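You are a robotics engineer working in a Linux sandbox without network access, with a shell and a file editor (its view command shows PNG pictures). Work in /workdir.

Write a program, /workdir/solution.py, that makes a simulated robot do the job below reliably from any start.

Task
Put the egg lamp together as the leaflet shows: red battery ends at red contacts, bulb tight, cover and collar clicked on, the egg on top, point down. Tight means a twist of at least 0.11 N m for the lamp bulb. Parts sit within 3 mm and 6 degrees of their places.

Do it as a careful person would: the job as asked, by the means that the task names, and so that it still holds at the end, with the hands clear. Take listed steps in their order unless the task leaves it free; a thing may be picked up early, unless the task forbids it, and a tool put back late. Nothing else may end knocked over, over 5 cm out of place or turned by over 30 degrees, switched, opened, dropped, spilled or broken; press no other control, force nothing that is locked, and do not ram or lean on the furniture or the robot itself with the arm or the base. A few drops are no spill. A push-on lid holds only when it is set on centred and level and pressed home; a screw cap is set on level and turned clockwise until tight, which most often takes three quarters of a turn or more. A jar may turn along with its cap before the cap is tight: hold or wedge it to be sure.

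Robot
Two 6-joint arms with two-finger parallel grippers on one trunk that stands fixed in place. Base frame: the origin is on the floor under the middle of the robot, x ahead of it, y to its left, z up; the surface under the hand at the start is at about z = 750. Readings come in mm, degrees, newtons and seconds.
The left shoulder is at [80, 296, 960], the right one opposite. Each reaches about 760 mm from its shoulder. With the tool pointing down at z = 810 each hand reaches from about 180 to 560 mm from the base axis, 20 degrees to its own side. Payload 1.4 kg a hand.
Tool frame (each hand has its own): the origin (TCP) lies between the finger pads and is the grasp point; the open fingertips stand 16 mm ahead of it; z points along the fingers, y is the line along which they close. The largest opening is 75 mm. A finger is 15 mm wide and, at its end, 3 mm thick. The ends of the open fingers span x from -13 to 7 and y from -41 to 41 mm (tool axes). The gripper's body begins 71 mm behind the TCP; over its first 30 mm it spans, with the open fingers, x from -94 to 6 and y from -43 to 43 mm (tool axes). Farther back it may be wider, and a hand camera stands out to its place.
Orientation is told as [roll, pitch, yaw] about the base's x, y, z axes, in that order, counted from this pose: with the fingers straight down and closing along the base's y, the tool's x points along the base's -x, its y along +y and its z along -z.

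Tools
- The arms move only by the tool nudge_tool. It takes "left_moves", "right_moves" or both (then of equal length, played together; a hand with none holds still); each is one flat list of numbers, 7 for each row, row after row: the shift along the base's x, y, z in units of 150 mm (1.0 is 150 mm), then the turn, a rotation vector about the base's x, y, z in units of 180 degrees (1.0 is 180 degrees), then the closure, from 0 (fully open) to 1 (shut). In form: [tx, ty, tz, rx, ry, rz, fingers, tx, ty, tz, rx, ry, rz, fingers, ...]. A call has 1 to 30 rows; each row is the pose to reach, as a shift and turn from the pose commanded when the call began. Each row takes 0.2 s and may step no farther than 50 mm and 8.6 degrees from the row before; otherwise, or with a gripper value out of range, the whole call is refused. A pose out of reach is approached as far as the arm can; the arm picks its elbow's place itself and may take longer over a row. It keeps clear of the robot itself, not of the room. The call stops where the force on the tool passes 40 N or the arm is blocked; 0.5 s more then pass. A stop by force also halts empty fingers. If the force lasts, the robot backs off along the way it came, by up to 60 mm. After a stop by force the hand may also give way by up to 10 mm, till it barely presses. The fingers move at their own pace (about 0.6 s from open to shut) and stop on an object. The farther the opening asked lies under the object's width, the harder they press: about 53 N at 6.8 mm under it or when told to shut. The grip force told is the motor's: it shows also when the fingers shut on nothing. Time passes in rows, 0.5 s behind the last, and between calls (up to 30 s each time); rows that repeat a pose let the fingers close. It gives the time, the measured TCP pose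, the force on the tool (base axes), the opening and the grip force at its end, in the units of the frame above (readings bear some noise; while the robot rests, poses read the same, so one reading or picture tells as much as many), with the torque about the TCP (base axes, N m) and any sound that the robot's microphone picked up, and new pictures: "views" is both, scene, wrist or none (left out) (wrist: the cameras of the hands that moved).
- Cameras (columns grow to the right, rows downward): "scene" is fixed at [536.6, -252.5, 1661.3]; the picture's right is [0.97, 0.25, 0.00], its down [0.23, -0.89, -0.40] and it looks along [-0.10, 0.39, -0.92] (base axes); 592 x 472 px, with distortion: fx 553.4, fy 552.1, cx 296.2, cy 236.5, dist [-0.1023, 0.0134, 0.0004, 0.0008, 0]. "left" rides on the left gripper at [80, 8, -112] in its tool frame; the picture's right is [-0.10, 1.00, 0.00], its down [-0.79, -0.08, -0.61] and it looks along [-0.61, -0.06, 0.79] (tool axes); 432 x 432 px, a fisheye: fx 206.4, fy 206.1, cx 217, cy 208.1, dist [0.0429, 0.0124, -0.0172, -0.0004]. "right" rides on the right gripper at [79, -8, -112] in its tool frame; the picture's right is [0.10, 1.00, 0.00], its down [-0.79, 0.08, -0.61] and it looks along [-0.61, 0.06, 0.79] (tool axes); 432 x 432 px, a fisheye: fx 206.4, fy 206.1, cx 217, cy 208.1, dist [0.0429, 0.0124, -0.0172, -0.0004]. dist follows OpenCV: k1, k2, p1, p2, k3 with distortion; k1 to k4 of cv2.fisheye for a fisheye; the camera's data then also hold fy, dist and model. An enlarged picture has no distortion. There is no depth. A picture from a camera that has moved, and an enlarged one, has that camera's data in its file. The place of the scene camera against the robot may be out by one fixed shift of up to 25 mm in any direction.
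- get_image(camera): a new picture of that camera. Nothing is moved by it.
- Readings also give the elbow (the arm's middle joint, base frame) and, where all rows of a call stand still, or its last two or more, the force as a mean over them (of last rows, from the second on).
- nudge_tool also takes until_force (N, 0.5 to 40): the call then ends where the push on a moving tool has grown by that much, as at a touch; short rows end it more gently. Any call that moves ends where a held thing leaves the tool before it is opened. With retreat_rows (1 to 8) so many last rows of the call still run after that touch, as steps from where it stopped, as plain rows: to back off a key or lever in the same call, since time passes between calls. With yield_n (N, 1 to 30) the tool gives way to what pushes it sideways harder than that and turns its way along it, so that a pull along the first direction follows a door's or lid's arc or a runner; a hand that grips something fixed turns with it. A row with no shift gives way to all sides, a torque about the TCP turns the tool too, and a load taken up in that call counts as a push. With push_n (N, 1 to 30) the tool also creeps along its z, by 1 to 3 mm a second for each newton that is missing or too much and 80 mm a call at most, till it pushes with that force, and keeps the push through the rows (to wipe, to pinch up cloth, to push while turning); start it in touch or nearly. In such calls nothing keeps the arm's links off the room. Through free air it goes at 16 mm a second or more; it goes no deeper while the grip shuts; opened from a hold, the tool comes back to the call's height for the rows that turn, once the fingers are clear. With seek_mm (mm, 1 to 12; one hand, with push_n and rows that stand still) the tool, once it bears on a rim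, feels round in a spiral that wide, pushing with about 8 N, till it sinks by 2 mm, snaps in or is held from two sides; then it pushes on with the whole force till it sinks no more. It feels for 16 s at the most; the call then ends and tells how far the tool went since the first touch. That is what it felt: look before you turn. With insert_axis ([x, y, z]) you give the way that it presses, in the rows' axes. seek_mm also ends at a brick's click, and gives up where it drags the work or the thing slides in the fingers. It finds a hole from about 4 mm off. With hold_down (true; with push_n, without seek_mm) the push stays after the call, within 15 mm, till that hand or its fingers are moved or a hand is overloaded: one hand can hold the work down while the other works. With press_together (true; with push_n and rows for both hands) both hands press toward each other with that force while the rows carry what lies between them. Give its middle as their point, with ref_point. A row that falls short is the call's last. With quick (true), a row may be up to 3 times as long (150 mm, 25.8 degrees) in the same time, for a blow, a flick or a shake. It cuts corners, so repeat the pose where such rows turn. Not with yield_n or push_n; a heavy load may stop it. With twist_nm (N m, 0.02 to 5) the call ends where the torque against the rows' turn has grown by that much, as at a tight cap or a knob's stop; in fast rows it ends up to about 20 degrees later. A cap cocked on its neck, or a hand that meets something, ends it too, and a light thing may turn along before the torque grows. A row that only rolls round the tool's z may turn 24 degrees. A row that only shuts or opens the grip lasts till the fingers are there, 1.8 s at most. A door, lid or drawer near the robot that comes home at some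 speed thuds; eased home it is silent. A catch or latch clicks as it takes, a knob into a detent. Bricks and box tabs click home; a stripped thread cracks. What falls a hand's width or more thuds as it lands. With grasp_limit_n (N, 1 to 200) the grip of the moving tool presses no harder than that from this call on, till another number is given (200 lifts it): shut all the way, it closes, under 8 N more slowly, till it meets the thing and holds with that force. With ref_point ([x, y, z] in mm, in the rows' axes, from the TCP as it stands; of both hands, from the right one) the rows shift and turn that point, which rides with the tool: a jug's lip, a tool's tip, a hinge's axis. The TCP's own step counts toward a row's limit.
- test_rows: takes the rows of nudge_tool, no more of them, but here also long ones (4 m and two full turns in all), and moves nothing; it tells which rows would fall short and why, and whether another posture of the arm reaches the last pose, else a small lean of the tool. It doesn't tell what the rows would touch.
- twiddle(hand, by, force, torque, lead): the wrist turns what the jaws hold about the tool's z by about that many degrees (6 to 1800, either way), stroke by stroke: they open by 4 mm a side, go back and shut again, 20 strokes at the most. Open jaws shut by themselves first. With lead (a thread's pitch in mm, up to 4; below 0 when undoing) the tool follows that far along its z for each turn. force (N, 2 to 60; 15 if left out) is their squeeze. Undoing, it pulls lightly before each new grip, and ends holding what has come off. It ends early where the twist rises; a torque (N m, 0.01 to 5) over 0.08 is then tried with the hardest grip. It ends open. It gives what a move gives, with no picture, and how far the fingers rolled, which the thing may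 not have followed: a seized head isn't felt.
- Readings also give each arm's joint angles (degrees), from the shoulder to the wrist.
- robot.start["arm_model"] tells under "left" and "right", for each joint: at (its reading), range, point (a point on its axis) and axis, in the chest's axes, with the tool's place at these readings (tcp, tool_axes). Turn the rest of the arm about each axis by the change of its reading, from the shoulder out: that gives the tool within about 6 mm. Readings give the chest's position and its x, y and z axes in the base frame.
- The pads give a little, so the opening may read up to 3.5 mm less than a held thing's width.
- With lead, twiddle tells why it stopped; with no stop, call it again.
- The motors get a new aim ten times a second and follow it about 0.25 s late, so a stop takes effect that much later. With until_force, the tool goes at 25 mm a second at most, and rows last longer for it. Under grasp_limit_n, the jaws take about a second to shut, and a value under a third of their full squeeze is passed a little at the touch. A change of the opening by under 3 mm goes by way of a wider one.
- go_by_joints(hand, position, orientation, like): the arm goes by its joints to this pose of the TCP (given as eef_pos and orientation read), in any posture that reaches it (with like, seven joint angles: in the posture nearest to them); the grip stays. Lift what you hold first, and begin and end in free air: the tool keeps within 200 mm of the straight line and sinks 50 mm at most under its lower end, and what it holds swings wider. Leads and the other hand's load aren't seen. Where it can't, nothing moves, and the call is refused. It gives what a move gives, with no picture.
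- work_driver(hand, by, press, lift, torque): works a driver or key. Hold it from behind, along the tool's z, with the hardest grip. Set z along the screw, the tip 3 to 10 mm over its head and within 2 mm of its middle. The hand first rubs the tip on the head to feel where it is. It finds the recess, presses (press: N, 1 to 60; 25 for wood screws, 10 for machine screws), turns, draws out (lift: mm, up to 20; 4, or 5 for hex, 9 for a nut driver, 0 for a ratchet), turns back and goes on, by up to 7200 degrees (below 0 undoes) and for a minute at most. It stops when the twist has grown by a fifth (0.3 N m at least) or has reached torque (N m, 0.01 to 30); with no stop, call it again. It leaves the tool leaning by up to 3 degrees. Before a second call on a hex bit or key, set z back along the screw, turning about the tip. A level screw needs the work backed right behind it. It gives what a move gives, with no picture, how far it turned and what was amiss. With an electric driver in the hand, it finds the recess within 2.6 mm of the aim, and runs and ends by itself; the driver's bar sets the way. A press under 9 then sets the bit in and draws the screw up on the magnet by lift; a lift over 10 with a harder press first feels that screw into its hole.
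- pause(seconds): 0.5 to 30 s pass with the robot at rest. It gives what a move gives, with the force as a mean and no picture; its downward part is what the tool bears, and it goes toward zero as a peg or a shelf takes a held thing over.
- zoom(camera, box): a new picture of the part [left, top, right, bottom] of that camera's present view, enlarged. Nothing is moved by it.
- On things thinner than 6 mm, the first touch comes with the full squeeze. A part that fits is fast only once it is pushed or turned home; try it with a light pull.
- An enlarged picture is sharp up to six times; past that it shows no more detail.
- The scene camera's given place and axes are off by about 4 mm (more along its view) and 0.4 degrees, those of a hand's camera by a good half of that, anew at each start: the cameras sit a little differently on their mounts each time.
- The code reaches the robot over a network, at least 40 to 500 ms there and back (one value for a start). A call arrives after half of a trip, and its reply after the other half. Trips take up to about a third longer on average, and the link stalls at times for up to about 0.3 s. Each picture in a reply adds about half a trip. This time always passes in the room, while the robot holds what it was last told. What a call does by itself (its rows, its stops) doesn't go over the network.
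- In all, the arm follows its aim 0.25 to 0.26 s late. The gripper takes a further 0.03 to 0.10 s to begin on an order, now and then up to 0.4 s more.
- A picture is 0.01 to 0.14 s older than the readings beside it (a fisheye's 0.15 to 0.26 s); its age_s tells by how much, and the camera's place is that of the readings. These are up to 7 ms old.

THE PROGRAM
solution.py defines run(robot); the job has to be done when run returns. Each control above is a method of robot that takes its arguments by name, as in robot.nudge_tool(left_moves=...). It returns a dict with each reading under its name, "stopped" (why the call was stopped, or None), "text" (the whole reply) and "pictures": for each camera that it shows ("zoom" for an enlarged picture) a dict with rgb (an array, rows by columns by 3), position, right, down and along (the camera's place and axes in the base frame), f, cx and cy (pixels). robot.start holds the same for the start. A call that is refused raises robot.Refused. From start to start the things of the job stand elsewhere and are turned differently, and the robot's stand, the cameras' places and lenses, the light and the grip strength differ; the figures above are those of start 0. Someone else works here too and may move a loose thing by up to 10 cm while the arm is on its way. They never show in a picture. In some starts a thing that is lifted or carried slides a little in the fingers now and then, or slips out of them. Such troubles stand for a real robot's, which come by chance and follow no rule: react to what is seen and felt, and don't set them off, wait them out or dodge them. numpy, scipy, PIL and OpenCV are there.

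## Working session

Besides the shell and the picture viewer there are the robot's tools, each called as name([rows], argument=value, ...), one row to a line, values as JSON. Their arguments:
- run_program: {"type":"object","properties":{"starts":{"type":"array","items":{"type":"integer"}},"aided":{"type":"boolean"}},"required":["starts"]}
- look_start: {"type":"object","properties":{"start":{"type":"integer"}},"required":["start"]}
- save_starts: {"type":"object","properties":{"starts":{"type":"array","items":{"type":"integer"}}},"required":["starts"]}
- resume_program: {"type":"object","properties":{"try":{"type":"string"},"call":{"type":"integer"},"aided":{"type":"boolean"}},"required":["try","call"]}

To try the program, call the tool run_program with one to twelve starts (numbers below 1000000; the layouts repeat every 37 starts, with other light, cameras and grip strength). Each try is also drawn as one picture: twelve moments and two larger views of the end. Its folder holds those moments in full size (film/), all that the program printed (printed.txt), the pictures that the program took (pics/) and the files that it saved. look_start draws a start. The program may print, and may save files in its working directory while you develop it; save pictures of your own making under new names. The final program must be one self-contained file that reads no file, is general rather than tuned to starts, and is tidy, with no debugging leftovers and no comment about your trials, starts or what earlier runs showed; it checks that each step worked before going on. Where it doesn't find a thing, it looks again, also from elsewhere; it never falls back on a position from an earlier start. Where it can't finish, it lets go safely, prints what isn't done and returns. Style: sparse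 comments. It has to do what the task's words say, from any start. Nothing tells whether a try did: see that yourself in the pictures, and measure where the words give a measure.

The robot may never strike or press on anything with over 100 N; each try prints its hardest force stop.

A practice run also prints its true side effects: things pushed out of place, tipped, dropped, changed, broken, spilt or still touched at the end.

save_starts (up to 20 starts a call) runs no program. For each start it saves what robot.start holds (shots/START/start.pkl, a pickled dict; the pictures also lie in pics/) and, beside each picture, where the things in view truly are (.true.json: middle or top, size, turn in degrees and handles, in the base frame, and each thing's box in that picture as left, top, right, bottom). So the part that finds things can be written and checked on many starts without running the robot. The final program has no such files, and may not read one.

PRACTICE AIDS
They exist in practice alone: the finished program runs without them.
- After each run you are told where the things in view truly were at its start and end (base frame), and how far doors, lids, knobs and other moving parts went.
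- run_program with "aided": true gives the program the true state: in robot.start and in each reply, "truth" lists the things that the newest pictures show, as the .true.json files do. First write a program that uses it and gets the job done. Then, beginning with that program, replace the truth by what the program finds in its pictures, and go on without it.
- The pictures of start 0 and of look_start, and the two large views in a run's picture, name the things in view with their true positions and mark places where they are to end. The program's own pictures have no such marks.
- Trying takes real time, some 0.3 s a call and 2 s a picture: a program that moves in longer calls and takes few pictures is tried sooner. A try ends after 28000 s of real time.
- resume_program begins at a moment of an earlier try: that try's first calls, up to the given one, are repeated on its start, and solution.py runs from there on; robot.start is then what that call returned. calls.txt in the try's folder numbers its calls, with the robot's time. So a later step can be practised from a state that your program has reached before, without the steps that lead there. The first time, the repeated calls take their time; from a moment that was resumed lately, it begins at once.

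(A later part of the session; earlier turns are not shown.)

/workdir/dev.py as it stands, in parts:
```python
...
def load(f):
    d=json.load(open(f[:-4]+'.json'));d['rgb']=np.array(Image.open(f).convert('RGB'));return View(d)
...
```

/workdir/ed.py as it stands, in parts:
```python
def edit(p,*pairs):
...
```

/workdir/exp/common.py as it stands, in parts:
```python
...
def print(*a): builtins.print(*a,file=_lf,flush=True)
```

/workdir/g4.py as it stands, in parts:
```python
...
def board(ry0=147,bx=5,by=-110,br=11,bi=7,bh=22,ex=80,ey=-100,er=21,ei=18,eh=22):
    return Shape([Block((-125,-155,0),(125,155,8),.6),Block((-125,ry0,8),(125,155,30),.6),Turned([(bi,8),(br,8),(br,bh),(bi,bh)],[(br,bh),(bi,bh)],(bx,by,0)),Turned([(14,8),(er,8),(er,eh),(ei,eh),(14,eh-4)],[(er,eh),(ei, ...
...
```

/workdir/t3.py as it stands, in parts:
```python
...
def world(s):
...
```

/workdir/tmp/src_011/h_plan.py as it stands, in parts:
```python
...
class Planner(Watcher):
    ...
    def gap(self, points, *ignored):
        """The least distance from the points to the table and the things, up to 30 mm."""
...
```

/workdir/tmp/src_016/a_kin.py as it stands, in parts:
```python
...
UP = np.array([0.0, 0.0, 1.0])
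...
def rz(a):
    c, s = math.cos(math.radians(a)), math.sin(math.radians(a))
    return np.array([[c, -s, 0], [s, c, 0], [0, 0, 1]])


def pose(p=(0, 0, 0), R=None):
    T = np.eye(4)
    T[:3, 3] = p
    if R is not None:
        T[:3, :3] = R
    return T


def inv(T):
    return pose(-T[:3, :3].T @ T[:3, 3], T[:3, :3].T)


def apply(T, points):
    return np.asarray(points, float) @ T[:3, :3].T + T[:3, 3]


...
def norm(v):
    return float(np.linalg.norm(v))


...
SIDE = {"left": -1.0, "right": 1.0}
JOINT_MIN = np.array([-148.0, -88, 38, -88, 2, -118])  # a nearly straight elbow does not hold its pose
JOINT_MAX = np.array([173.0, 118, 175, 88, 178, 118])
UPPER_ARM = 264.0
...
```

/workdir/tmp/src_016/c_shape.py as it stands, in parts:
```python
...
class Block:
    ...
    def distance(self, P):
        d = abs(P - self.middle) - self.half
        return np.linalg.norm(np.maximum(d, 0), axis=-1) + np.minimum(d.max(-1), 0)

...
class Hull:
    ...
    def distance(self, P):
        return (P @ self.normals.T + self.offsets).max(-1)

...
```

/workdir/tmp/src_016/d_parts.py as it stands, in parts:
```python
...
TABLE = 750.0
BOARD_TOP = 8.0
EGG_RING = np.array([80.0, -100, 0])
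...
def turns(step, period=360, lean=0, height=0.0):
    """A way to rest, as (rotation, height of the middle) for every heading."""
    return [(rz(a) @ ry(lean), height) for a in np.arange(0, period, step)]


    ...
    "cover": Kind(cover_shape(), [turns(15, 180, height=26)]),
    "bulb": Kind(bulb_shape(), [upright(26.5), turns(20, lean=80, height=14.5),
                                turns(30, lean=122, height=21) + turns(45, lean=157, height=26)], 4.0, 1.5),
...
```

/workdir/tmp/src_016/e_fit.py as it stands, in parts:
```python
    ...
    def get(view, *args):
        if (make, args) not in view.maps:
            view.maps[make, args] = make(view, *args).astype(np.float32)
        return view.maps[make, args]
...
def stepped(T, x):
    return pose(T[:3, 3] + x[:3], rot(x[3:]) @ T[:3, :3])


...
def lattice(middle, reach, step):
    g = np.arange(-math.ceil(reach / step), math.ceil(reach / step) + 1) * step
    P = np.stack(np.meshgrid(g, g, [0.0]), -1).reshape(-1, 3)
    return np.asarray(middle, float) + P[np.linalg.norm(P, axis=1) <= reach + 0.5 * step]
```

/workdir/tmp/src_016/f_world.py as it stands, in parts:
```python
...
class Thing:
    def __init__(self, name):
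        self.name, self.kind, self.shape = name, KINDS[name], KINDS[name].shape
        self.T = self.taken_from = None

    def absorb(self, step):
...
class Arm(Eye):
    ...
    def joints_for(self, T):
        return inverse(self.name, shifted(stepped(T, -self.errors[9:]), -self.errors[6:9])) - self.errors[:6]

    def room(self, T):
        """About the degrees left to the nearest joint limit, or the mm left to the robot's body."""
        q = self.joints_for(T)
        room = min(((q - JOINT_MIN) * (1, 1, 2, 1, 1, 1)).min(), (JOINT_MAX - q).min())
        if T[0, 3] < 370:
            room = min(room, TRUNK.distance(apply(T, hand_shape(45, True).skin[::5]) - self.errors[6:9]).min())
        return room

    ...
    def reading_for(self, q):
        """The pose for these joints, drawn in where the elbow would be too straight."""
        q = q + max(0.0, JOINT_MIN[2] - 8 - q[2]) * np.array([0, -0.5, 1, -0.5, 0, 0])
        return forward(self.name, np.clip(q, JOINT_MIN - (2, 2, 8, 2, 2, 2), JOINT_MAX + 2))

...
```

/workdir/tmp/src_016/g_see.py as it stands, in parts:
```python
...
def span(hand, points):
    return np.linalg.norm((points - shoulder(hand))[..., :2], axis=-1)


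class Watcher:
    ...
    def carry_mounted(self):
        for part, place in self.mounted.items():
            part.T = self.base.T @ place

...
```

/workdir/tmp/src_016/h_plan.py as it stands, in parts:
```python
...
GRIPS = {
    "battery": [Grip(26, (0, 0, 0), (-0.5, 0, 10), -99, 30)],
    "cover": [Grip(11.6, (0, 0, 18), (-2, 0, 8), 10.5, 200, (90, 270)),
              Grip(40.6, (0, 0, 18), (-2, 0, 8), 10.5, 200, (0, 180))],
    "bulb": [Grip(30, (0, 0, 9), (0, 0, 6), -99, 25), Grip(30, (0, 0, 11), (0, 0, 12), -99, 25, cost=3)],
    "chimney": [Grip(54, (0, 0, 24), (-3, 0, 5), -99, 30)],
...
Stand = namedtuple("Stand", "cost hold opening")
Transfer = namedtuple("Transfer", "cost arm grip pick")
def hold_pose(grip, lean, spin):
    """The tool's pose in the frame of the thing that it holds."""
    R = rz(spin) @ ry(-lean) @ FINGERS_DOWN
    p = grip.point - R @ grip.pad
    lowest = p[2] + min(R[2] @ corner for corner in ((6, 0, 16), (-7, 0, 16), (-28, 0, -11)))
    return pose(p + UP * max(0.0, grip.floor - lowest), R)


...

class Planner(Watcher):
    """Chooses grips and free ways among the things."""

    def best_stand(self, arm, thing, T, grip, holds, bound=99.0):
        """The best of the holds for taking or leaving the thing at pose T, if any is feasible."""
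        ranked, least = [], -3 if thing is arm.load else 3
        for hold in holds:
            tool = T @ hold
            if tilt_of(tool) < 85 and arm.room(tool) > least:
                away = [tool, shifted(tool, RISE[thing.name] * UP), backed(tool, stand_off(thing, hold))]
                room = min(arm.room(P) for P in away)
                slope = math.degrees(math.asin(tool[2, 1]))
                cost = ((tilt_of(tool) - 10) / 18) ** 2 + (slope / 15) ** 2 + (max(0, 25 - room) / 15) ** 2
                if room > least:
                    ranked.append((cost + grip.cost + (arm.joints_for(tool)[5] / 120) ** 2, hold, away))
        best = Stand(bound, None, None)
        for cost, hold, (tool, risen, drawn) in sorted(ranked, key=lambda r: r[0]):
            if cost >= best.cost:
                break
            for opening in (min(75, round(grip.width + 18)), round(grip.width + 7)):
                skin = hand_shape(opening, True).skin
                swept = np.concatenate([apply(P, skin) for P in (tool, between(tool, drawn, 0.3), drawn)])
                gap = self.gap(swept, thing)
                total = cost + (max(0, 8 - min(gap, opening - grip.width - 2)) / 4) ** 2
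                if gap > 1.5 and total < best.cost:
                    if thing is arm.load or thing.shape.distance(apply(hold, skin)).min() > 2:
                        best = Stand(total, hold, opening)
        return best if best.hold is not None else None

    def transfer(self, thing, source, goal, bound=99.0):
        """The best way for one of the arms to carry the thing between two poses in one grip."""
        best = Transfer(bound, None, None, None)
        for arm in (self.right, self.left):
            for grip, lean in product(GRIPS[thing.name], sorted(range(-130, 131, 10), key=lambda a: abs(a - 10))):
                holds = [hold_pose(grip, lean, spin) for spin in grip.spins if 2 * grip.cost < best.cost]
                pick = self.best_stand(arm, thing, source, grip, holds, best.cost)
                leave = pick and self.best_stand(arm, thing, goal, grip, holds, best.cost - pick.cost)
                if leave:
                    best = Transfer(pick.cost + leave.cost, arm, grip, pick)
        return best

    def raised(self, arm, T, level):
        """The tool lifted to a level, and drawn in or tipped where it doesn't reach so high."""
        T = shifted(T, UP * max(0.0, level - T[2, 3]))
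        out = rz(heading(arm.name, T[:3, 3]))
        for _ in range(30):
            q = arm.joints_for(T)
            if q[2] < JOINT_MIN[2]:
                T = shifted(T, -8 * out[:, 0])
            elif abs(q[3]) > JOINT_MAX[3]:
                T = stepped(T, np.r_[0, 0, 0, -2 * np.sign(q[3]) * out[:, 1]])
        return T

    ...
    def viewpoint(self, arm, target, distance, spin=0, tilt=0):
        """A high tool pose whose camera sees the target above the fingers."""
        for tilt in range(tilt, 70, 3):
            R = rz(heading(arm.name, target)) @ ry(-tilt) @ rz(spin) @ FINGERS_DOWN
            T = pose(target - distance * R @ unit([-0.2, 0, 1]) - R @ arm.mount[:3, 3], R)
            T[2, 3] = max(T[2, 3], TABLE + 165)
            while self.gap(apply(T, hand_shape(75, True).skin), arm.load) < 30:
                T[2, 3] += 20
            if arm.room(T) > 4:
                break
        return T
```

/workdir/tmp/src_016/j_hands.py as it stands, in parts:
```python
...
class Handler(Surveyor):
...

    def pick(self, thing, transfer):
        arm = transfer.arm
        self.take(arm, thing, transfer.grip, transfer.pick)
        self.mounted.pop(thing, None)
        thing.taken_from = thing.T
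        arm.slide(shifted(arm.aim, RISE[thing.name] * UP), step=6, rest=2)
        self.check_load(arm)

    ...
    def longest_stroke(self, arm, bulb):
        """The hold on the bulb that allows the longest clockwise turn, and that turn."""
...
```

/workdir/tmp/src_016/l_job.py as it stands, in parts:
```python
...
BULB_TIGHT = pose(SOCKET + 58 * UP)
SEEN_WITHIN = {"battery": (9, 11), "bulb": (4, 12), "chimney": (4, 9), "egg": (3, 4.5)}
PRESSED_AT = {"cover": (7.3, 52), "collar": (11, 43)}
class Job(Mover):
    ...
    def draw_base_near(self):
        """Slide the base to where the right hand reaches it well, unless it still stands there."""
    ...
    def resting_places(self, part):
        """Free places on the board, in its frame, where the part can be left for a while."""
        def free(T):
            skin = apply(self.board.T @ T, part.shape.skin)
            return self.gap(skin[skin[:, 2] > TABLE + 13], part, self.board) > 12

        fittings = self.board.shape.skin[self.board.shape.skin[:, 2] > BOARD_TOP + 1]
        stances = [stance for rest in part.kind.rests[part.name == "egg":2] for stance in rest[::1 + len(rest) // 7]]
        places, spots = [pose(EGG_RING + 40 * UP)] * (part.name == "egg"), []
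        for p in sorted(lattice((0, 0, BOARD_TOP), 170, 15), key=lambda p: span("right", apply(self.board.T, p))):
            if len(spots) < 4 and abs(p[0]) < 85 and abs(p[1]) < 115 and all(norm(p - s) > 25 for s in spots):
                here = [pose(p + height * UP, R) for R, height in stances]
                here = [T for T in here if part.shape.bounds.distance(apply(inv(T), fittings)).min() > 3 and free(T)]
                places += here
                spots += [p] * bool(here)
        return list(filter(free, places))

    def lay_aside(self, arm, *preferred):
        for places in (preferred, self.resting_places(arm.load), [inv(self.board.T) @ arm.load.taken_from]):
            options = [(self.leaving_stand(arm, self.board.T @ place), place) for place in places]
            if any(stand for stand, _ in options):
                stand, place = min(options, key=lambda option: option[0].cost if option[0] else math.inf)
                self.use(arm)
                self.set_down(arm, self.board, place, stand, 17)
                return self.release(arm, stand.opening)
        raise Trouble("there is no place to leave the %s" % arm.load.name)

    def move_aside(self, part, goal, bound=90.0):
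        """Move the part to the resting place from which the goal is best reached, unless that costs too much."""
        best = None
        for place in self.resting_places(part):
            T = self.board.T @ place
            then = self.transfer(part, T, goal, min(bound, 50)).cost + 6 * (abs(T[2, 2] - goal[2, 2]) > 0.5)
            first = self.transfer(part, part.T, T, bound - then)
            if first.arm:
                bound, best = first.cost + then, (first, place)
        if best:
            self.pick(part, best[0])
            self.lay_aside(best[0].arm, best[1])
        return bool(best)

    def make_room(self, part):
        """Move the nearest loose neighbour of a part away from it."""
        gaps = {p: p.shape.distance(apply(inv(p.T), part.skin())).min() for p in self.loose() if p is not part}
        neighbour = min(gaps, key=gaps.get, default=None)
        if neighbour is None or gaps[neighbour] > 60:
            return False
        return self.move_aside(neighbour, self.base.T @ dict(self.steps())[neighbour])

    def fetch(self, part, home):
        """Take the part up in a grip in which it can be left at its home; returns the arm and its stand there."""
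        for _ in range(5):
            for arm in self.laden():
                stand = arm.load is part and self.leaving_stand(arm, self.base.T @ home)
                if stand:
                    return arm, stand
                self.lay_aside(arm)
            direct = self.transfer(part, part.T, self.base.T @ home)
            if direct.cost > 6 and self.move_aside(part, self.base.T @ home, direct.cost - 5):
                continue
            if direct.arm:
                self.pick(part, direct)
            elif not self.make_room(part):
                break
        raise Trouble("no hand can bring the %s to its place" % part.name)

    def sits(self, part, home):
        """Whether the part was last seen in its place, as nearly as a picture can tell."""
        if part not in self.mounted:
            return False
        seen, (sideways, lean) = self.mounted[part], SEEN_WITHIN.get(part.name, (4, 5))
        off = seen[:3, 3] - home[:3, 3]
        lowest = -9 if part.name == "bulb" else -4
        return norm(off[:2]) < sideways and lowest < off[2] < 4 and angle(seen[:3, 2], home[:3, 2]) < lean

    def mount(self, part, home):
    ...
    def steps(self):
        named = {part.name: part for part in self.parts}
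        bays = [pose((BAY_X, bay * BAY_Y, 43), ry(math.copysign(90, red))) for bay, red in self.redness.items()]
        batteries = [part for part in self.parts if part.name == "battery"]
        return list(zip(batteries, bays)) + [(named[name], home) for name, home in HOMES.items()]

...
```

```bash
cd /workdir; cat > tmp/e1.py <<'E'
from ed import edit
edit('src/f_world.py',
("JOINT_MIN - (2, 2, 8, 2, 2, 2), JOINT_MAX + 2)","JOINT_MIN - (0, 0, 8, 0, 0, 0), JOINT_MAX)"),
("        self.T = self.taken_from = None\n","        self.T, self.taken_from = None, []\n"))
edit('src/a_kin.py',("[-148.0, -88, 38, -88, 2, -118]","[-147.0, -87, 38, -87, 3, -117]"),("[173.0, 118, 175, 88, 178, 118]","[172.0, 117, 174, 87, 177, 117]"))
edit('src/d_parts.py',("turns(20, lean=80, height=14.5),","turns(20, lean=90, height=15) + turns(20, lean=72, height=14),"))
edit('src/h_plan.py',
("class Planner(",'''def transfer(here, there):
    """The best way to carry a thing in one grip, given the ways to hold it at both ends."""
    ways = [way._replace(cost=way.cost + there[key].cost) for key, way in here.items() if key in there]
    return min(ways, key=lambda way: way.cost, default=Transfer(math.inf, None, None, None))


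class Planner('''),
("holds, bound=99.0):","holds):"),
("Stand(bound, None, None)","Stand(25.0, None, None)"),
("""                if room > least:
                    ranked.append((cost + grip.cost + (arm.joints_for(tool)[5] / 120) ** 2, hold, away))
""","""                cost += grip.cost + (arm.joints_for(tool)[5] / 120) ** 2 + 0.6 * max(0, 8 - room)
                if room > least:
                    ranked.append((cost, hold, away[-1]))
"""),
("""        for cost, hold, (tool, risen, drawn) in sorted(ranked, key=lambda r: r[0]):
            if cost >= best.cost:
                break
""","""        for cost, hold, drawn in sorted(ranked, key=lambda r: r[0]):
            if cost >= best.cost:
                break
            tool = T @ hold
"""),
(("    def transfer(self","    def raised"),'''    def ways_to_hold(self, thing, T):
        """The feasible ways to hold the thing at pose T, by arm, grip and lean."""
        ways = {}
        for arm, grip, lean in product((self.right, self.left), GRIPS[thing.name], range(-130, 131, 10)):
            stand = self.best_stand(arm, thing, T, grip, [hold_pose(grip, lean, spin) for spin in grip.spins])
            if stand:
                ways[arm, grip, lean] = Transfer(stand.cost, arm, grip, stand)
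        return ways

'''))
edit('src/j_hands.py',
("""    def pick(self, thing, transfer):
        arm = transfer.arm
        self.take(arm, thing, transfer.grip, transfer.pick)
""","""    def pick(self, thing, way):
        arm = way.arm
        self.take(arm, thing, way.grip, way.pick)
"""),
("thing.taken_from = thing.T","thing.taken_from.append(thing.T)"))
edit('src/l_job.py',
(("        def free(T):","    def lay_aside"),'''        def free(T):
            skin = apply(self.board.T @ T, part.shape.skin)
            return self.gap(skin[skin[:, 2] > TABLE + 13], part, self.board) > 12

        fittings = self.board.shape.skin[self.board.shape.skin[:, 2] > BOARD_TOP + 1]
        spots = [p for p in lattice((0, 0, BOARD_TOP), 170, 15) if abs(p[0]) < 85 and abs(p[1]) < 115]
        spots.sort(key=lambda p: span("right", apply(self.board.T, p)))
        places = list(filter(free, [pose(EGG_RING + 40 * UP)] * (part.name == "egg")))
        for rest in part.kind.rests[part.name == "egg":2]:
            for R, height in rest[::1 + len(rest) // 7]:
                found = []
                for T in (pose(p + height * UP, R) for p in spots):
                    if len(found) < (5 if len(rest) == 1 else 3) and all(norm((T - F)[:3, 3]) > 35 for F in found):
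                        if part.shape.bounds.distance(apply(inv(T), fittings)).min() > 3 and free(T):
                            found.append(T)
                places += found
        return places

'''),
("""        for places in (preferred, self.resting_places(arm.load), [inv(self.board.T) @ arm.load.taken_from]):""",
"""        for places in (preferred, self.resting_places(arm.load), [inv(self.board.T) @ arm.load.taken_from[-1]]):"""),
(("    def move_aside","    def make_room"),'''    def move_aside(self, part, goal, bound=90.0):
        """Begin the best way to the goal over one or two resting places, unless it costs more than the bound."""
        def toll(T):
            tried = [norm((T - old)[:3, 3]) < 10 and T[:3, 2] @ old[:3, 2] > 0.9 for old in part.taken_from + [part.T]]
            return 5 + 6 * (abs(T[2, 2] - goal[2, 2]) > 0.5) + 10 * sum(tried)

        here, there, best = self.ways_to_hold(part, part.T), self.ways_to_hold(part, goal), None
        places = self.resting_places(part)
        stops = [(toll(self.board.T @ place), self.ways_to_hold(part, self.board.T @ place)) for place in places]
        last_stops = [(cost + transfer(ways, there).cost, ways) for cost, ways in stops] + [(0, there)]
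        for place, (cost, ways) in zip(places, stops):
            first = transfer(here, ways)
            cost += first.cost + min(transfer(ways, onward).cost + rest for rest, onward in last_stops)
            if cost < bound:
                bound, best = cost, (first, place)
        if best:
            self.pick(part, best[0])
            self.lay_aside(best[0].arm, best[1])
        return bool(best)

'''),
("direct = self.transfer(part, part.T, self.base.T @ home)","direct = transfer(self.ways_to_hold(part, part.T), self.ways_to_hold(part, self.base.T @ home))"),
("direct.cost - 5)","min(direct.cost, 90))"),
('SEEN_WITHIN = {"battery": (9, 11), "bulb": (4, 12), "chimney": (4, 9), "egg": (3, 4.5)}','SEEN_WITHIN = {"battery": (9, 7, 11), "bulb": (4, 4, 12), "chimney": (4, 4, 9), "egg": (3, 4, 4.5)}'),
("(sideways, lean) = self.mounted[part], SEEN_WITHIN.get(part.name, (4, 5))","(sideways, high, lean) = self.mounted[part], SEEN_WITHIN.get(part.name, (4, 4, 5))"),
("lowest < off[2] < 4 and","lowest < off[2] < high and"))
edit('src/h_plan.py',("""            if arm.room(T) > 4:
                break
        return T
""","""            if arm.room(T) > 4:
                break
        return self.raised(arm, T, TABLE)
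"""))
E
./py tmp/e1.py; awk 'length>120{print FILENAME":"FNR": "$0}' src/*.py
cat > t10.py <<'E'
# the whole job's planning on shuffled layouts, with ideal hands
import sys
from dev import *
from t3 import world
def flat(th):return abs(th.T[2,2])>.9
def sim(seed):
    rng=np.random.default_rng(seed);j=world(seed%20);out=[]
    B=j.board.T;n=rng.normal
    N=pose((rng.uniform(385,495),np.clip(n(118,42),50,245),750),rz(np.clip(n(-45,6),-60,-33)))
    D=pose(N[:3,3]-B[:3,3])
    for p in j.parts:
        if p.T is None:return
        p.T=(N@inv(B) if p.T[2,3]>775 or p.name!='egg' else D)@p.T
    j.board.T=N
    for th in(j.base,j.scale):
        if th.T is not None:th.T=D@th.T
    j.table_edge=D@j.table_edge
    for th in [j.base]+[p for p in j.parts if p.name in('collar','lens','cover','chimney')]:
        old=th.T
        for k in range(30):
            th.T=pose(old[:3,3]+np.r_[n(0,20,2),0],rz(rng.uniform(0,360)));s=th.skin()
            if j.gap(s[s[:,2]>(764 if th is not j.base else 755)],th)>(4.5 if th is not j.base else 4.9):break
        else: th.T=old
    for a in(j.left,j.right):a.errors[:6]=n(0,1.5,6)
    def jig(T,a=1.5):return pose(T[:3,3]+np.r_[n(0,1.5,2),0],rz(n(0,a))@T[:3,:3])
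    def take(arm,th,grip,stand):
        out.append(f'{th.name[:3]}{arm.name[0]}:{stand.cost:.0f}');arm.load,arm.grip=th,grip;arm.grasp=inv(stand.hold)
        if th is not j.base:arm.grasp=stepped(arm.grasp,n(0,(1,.2,1,.7,2,.7)))
    def set_down(arm,sup,place,stand,rise):
        out[-1]+=f'>{stand.cost:.0f}';arm.load.T=jig(sup.T@place)
        if sup is j.board and arm.load.name=='battery' and not flat(arm.load):arm.load.T[2,3]-=2
    def release(arm,o):arm.load=None
    def slide(*way,**k):j.base.T=jig(way[-1]@j.right.grasp,4);j.carry_mounted()
    def screw(arm,b):out.append('sw%d'%j.longest_stroke(arm,b)[1]);j.mounted[b]=BULB_TIGHT
    j.take,j.set_down,j.release,j.screw=take,set_down,release,screw
    j.use=j.check_load=lambda *a:0;j.search=j.click_home=j.inspect=j.look_again=lambda *a:1
    j.sits=lambda p,h:p in j.mounted
    j.left.slide=lambda *a,**k:0;j.right.slide=lambda *w,**k:j.right.load is j.base and slide(*w);j.right.snap=lambda:0
    t0=time.time()
    try:
        j.draw_base_near()
        for p,h in j.steps():j.mount(p,h);j.carry_mounted()
    except Trouble as t:out.append('FAILED '+str(t))
    print(seed,N[:2,3].round(),*out,'t%.0f'%(time.time()-t0),flush=True);return j
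if __name__=='__main__':
    for s in range(int(sys.argv[1]),int(sys.argv[2])):sim(s)
E
(timeout 560 ./py t10.py 0 20 > tmp/m1.txt 2>&1 & timeout 560 ./py t10.py 20 40 > tmp/m2.txt 2>&1; wait); cat tmp/m1.txt tmp/m2.txt
```

```text
0 [455. 112.] basr:2 basr:0 basr:0 basr:0 batr:1>1 batr:2>2 covr:3>3 bulr:0>0 sw205 chil:3>4 lenr:4>2 colr:4>3 eggr:0>0 t31
1 [441. 153.] basr:3 basr:1 batr:1>1 batr:2>2 covl:5>5 bulr:0>0 sw215 chil:1>1 lenr:0>1 coll:2>1 eggr:0>0 t17
2 [414.  96.] basr:0 batr:2>1 batr:0>1 covr:1>1 bulr:0>0 sw220 chil:3>2 lenr:1>2 colr:1>0 eggr:0>0 t15
3 [394.  50.] basr:0 batr:1>0 batr:1>1 covr:0>1 bulr:0>0 sw225 chir:3>3 lenr:0>0 colr:1>0 eggr:2>4 t32
4 [489. 111.] basr:4 basr:1 batr:1>3 batr:2>0 batr:2>3 covl:0>0 covr:1>2 bulr:0>0 sw135 chil:0>0 chir:0>1 lenl:0>0 lenr:0>1 colr:4>1 eggr:0>0 t66
5 [474.  62.] basr:3 basr:1 batr:2>1 batr:1>2 covr:3>3 bulr:0>0 sw220 chil:0>0 chir:0>0 lenr:1>1 colr:2>1 eggr:0>0 t30
6 [444. 193.] basr:5 basr:4 batl:0>1 batr:1>1 batr:6>2 covl:3>12 bulr:0>0 sw165 chil:1>1 lenl:1>2 coll:2>1 eggr:0>0 t65
7 [454. 131.] basr:4 basr:2 batr:1>1 batl:1>3 covl:1>2 bulr:0>0 sw145 chil:5>5 lenr:0>0 colr:2>1 eggr:0>1 t30
8 [421.  62.] basr:3 batr:2>1 batr:1>1 covr:1>2 bulr:0>0 sw225 chir:1>2 lenr:0>1 colr:1>0 eggr:0>1 t15
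9 [481. 128.] basr:6 basr:2 basr:0 batr:1>1 batl:1>2 covl:1>1 bulr:0>0 sw130 chil:5>5 lenr:1>2 colr:2>2 eggr:1>1 t35
10 [490.  88.] eggr:0>0 basr:2 basr:0 basr:1 batr:2>1 batr:2>2 covl:0>0 covr:0>1 bulr:0>0 sw140 chil:1>1 chir:0>0 lenl:0>1 lenr:0>1 colr:4>3 eggr:0>0 t92
11 [399. 175.] basr:2 batr:1>1 batl:1>1 covl:0>0 bulr:0>0 sw180 chil:3>6 lenl:3>4 colr:2>1 eggr:0>1 t17
12 [413. 162.] basr:3 basr:1 basr:1 batr:2>1 batr:2>2 covl:0>0 covr:3>3 bulr:0>0 sw220 chil:1>1 lenr:0>0 coll:2>1 eggr:0>0 t27
13 [480.  50.] basr:1 basr:1 basr:0 batr:1>1 batr:1>1 covr:3>3 bulr:0>0 sw195 chir:5>5 lenr:3>3 colr:4>1 eggr:0>0 t34
14 [476.  77.] eggr:2>5 basr:1 batr:2>0 batr:1>1 covr:5>3 bulr:0>0 sw220 chir:1>1 lenr:2>2 colr:1>0 eggr:0>0 t40
20 [416. 169.] basr:2 basr:1 basr:1 batr:1>1 batr:2>1 covl:0>0 covr:1>1 bulr:0>0 sw220 chil:1>2 lenl:1>2 coll:2>1 eggr:0>0 t23
21 [471. 181.] basr:6 basr:2 basr:0 batr:2>0 batl:0>2 covl:1>1 bulr:1>1 sw95 chil:3>3 lenr:1>2 coll:4>3 eggr:1>1 t27
22 [425.  67.] basr:1 batr:2>0 batr:1>1 covr:1>1 bulr:0>0 sw225 chil:3>4 lenr:3>3 colr:1>0 eggr:0>0 t14
23 [461. 127.] eggl:2>3 basr:2 basr:1 basr:0 batr:2>1 batr:2>2 covl:0>1 covr:3>3 bulr:0>0 sw160 chil:3>2 lenr:1>1 coll:4>4 eggr:0>0 t58
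24 [421. 132.] basr:1 coll:0>2 basr:0 batr:3>2 batr:1>1 covl:3>8 bulr:0>0 sw225 chil:1>1 lenl:1>1 colr:1>0 eggr:0>1 t37
25 [403. 118.] basr:1 batr:2>0 batr:1>1 covl:0>0 covr:1>0 bulr:0>0 sw215 chil:1>1 lenr:1>2 colr:2>1 eggr:0>1 t21
26 [439.  50.] basr:5 batr:1>1 batr:1>1 covr:0>0 bulr:0>0 sw220 chir:0>0 lenr:3>3 colr:1>0 eggr:0>0 t15
27 [462. 151.] basr:7 basr:4 basr:2 basr:1 batr:1>1 batr:2>2 covl:0>0 covr:3>2 bulr:0>0 sw155 chil:3>2 lenr:0>1 coll:4>3 eggr:0>0 t36
28 [479. 124.] eggr:0>0 FAILED the base is out of reach t30
29 [391. 120.] basr:1 basr:1 batr:2>1 batr:1>1 covr:1>2 bulr:0>0 sw220 chil:1>2 lenr:0>1 colr:1>0 eggr:0>0 t20
30 [411. 149.] basr:3 batr:0>1 batr:1>2 covl:2>1 bulr:0>0 sw190 chil:0>0 chir:0>0 lenr:3>3 colr:2>1 eggr:0>0 t30
31 [484. 129.] basr:1 basr:3 basr:1 batr:1>3 batr:2>4 covl:0>0 covr:1>1 bulr:0>0 sw140 chil:3>3 lenl:0>0 lenr:0>0 colr:4>3 eggr:0>1 t45
32 [403. 150.] basr:1 basr:3 batr:1>2 batr:2>1 covl:0>0 covr:2>1 bulr:0>0 sw220 chil:1>1 lenr:0>0 coll:2>1 eggr:0>0 t26
33 [434.  94.] basr:0 batr:1>0 batr:0>1 covl:0>0 covr:0>0 bulr:0>0 sw220 chil:3>3 lenr:2>1 colr:1>0 eggr:0>0 t23
34 [385.  65.] eggr:3>3 basr:0 batr:2>0 batr:1>1 covr:1>1 bulr:0>0 sw225 chir:1>1 lenr:5>1 colr:1>0 eggr:0>0 t35
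35 [422. 150.] basr:1 basr:2 batr:1>0 batr:2>1 covl:0>0 covr:0>1 bulr:0>0 sw210 chil:1>1 lenl:1>9 coll:2>2 eggr:0>0 t25
36 [405. 106.] basr:0 batr:2>0 batr:0>1 covl:0>0 covr:0>0 bulr:0>0 sw225 chil:1>1 lenl:1>2 colr:1>0 eggr:0>0 t24
37 [462.  99.] basr:8 basr:5 basr:2 batr:2>2 batr:2>2 covl:0>0 covr:0>0 bulr:0>1 sw205 chil:3>3 lenl:0>0 lenr:0>0 colr:1>0 eggr:0>0 t34
```

```bash
cd /workdir; ls; wc -l src/*; cat mk.sh; cat src/i_survey.py
```

```text
__pycache__
c1.py
chk.py
dev.py
ed.py
ev.sh
exp
g1.py
g10.py
g11.py
g2.py
g3.py
g4.py
g5.py
g6.py
g7.py
g8.py
g9.py
ins.py
k0.py
k1.py
lg.sh
mk.sh
mont.py
pics
py
replay.py
runs
shots
show.py
slips.py
solution.py
src
st.py
start0
t1.py
t10.py
t2.py
t3.py
t4.py
t5.py
t6.py
t7.py
t8.py
t9.py
tab.py
tmp
track.py
tune.py
  140 src/a_kin.py
   69 src/b_cam.py
  202 src/c_shape.py
  148 src/d_parts.py
  214 src/e_fit.py
  256 src/f_world.py
  215 src/g_see.py
  143 src/h_plan.py
  127 src/i_survey.py
  179 src/j_hands.py
  101 src/k_base.py
  225 src/l_job.py
 2019 total
#!/bin/sh
# mk.sh [exp] [statefile] -> solution.py with harness ; mk.sh final -> clean
cd /workdir
if [ "$1" = final ]; then cat src/*.py > solution.py; else cat src/*.py exp/harness.py ${1:+exp/$1.py} > solution.py; fi
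[ -n "$2" ] && python3 -c "import base64,zlib;print('STATE=',base64.b64encode(zlib.compress(open('$2','rb').read())))" >> solution.py
python3 -m py_compile solution.py


# ---------------------------------------------------------------- moving the cameras about

PARKED = {"left": np.array([-30.0, -3, 108, 70, 90, -50]), "right": np.array([-25.0, -3, 108, 70, 90, -50])}


class Surveyor(Planner):
    """Takes the hands' cameras to where they find things."""

    def park(self, arm):
        goal = arm.true(forward(arm.name, PARKED[arm.name]))
        if norm(difference(goal, arm.aim)) > 15:
            self.travel(arm, goal, 0)

    def use(self, arm):
        self.park(self.left if arm is self.right else self.right)

    def calibrate(self, arm):
        """Look at the board from several postures; returns the views that could be placed."""
        middle, beside = self.board.T[:3, 3], apply(self.board.T, (130, -70, 0))
        if arm is self.left:
            stops = [(middle, 330, 0, 0), (middle, 270, 70, 0), (middle, 300, 0, 25), (middle, 270, -70, 0)]
        else:
            stops = [(middle, 330, 0, 0), (middle, 270, -70, 0), (beside, 300, 0, 25), (beside, 270, 60, 0)]
        stops += [(middle, 350, 35, 10), (middle, 350, -35, 10), (middle, 280, 0, 0)]
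        self.use(arm)
        waiting, placed, fingers, aligned = [View(self.robot.start["pictures"][arm.name])], [], [], False
        for i, stop in enumerate(stops):
            if i > 3 and len(placed) > 3:
                break
            self.travel(arm, self.viewpoint(arm, *stop), 4)
            waiting.append(arm.snap())
            if not aligned:
                fingers.append(arm.zoom(apply(arm.T, [(6, 41, 15), (6, -41, 15), (6, 45, -11), (6, -45, -11)])))
                aligned = i > 0 and self.align_fingers(arm, fingers)
            while aligned and waiting:
                view = waiting.pop(0)
                if self.register(arm, view):
                    placed.append(view)
                    if self.base.T is not None:
                        self.sight(arm, view, self.base)
        if len(placed) < 3:
            raise Trouble("the %s hand's camera does not find the board" % arm.name)
        return placed[-4:]

    def overview(self):
        for arm in (self.left, self.right):
            self.park(arm)
        return self.scene.snap()

    def survey(self):
        view = self.overview()
        if self.board.T is None and not self.find_board(self.scene, view):
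            arms = (self.visit(AHEAD + (0, y, 0), 350) for y in (120, -50))
            if not any(self.find_board(arm, arm.snap()) for arm in arms):
                raise Trouble("the board is not in sight")
        middle = self.board.T[:3, 3]
        self.search(self.base, [view], middle, 480)
        views = self.calibrate(self.left)
        near = self.calibrate(self.right) + [self.scene.place(view)]
        self.find_table_edge(near)
        self.search(self.scale, near[-3:], apply(self.board.T, (450, -50, 0)), 220)
        if self.base.T is None:
            self.refind(self.base)
        regions = {"egg": (apply(self.board.T, EGG_RING), 230)}
        scores = [self.search(part, views + near, *regions.get(part.name, (middle, 330))) for part in self.parts]
        for part, score in zip(self.parts, scores):
            sure = score > 0.7 and (part.name == "battery" or angle(part.T[:3, 2], UP) < 20)
            if not (sure or score and self.confirm(part)):
                self.refind(part)

    def visit(self, point, distance, spin=0, tilt=0):
        """Point the camera of the nearer hand at a place."""
        arm = min((self.left, self.right), key=lambda a: span(a.name, point) + 100 * bool(a.load))
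        self.use(arm)
        self.travel(arm, self.viewpoint(arm, point, distance, spin, tilt))
        return arm

    def confirm(self, thing):
        """Make sure of a find, and of how the thing rests, in an enlarged picture."""
        view = self.visit(thing.T[:3, 3], 240).zoom(thing.T[:3, 3] + 1.3 * (thing.skin() - thing.T[:3, 3]))
        score = self.search(thing, [view], thing.T[:3, 3], 10, enough=1)
        if thing.name == "egg" and abs(angle(thing.T[:3, 2], UP) - EGG_LYING) < 10:
            R = rz(math.degrees(math.atan2(thing.T[1, 2], thing.T[0, 2]))) @ ry(EGG_LYING)
            self.put(thing, pose(thing.T[:3, 3], R), spread(3, 1))
        return score > 0.52

    def refind(self, thing):
        """Seek a thing that has moved, first near its old place and then farther off, from more viewpoints."""
        if thing in self.mounted:
            self.refind(self.base)
            if any(self.look_again(thing, spin) for spin in (-40, 40)):
                return
            del self.mounted[thing]
        last, views, mistaken = thing.T, [], []
        middle = np.r_[(self.board.T if last is None else last)[:2, 3], TABLE]
        for spin, distance, reach in ((-30, 280, 0), (30, 280, 150), (None, None, 300), (0, 350, 480), (60, 350, 600)):
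            views.append(self.visit(middle, distance, spin).snap() if distance else self.overview())
            for _ in range(2):
                if not (reach and self.search(thing, views, middle, reach, mistaken=mistaken)):
                    break
                mistaken.append(thing.T[:3, 3])
                if thing is self.base or self.confirm(thing):
                    return
                thing.T = last
        raise Lost(thing)

    def take_stock(self):
        """With the arms out of the way, check that the loose things are still where they were."""
        view = self.overview()
        for thing in [self.base] + self.loose():
            shape, screens = self.looks_of(thing)
            if refine([view], shape, thing.T, thing.doubt(3, 2) + spread(0.5, 0.1), 3, screens).score < 0.42:
                self.refind(thing)

    def inspect(self, arm, part):
        """Measure how the part sits on the base; False if it isn't seen there."""
        view = arm.zoom(np.r_[part.skin(), self.base.skin()])
        if not self.look(arm, self.base, view):
            raise Lost(self.base)
        if not self.look(arm, part, None if part.name == "egg" else view):
            return False
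        return part.name == "battery" or paint_match([view], part.shape, part.T[:3, :3], part.T[None, :3, 3])[0] > 0.3

    def look_again(self, part, spin=0):
        return self.inspect(self.visit(part.T[:3, 3], 220, spin, 21), part)
```

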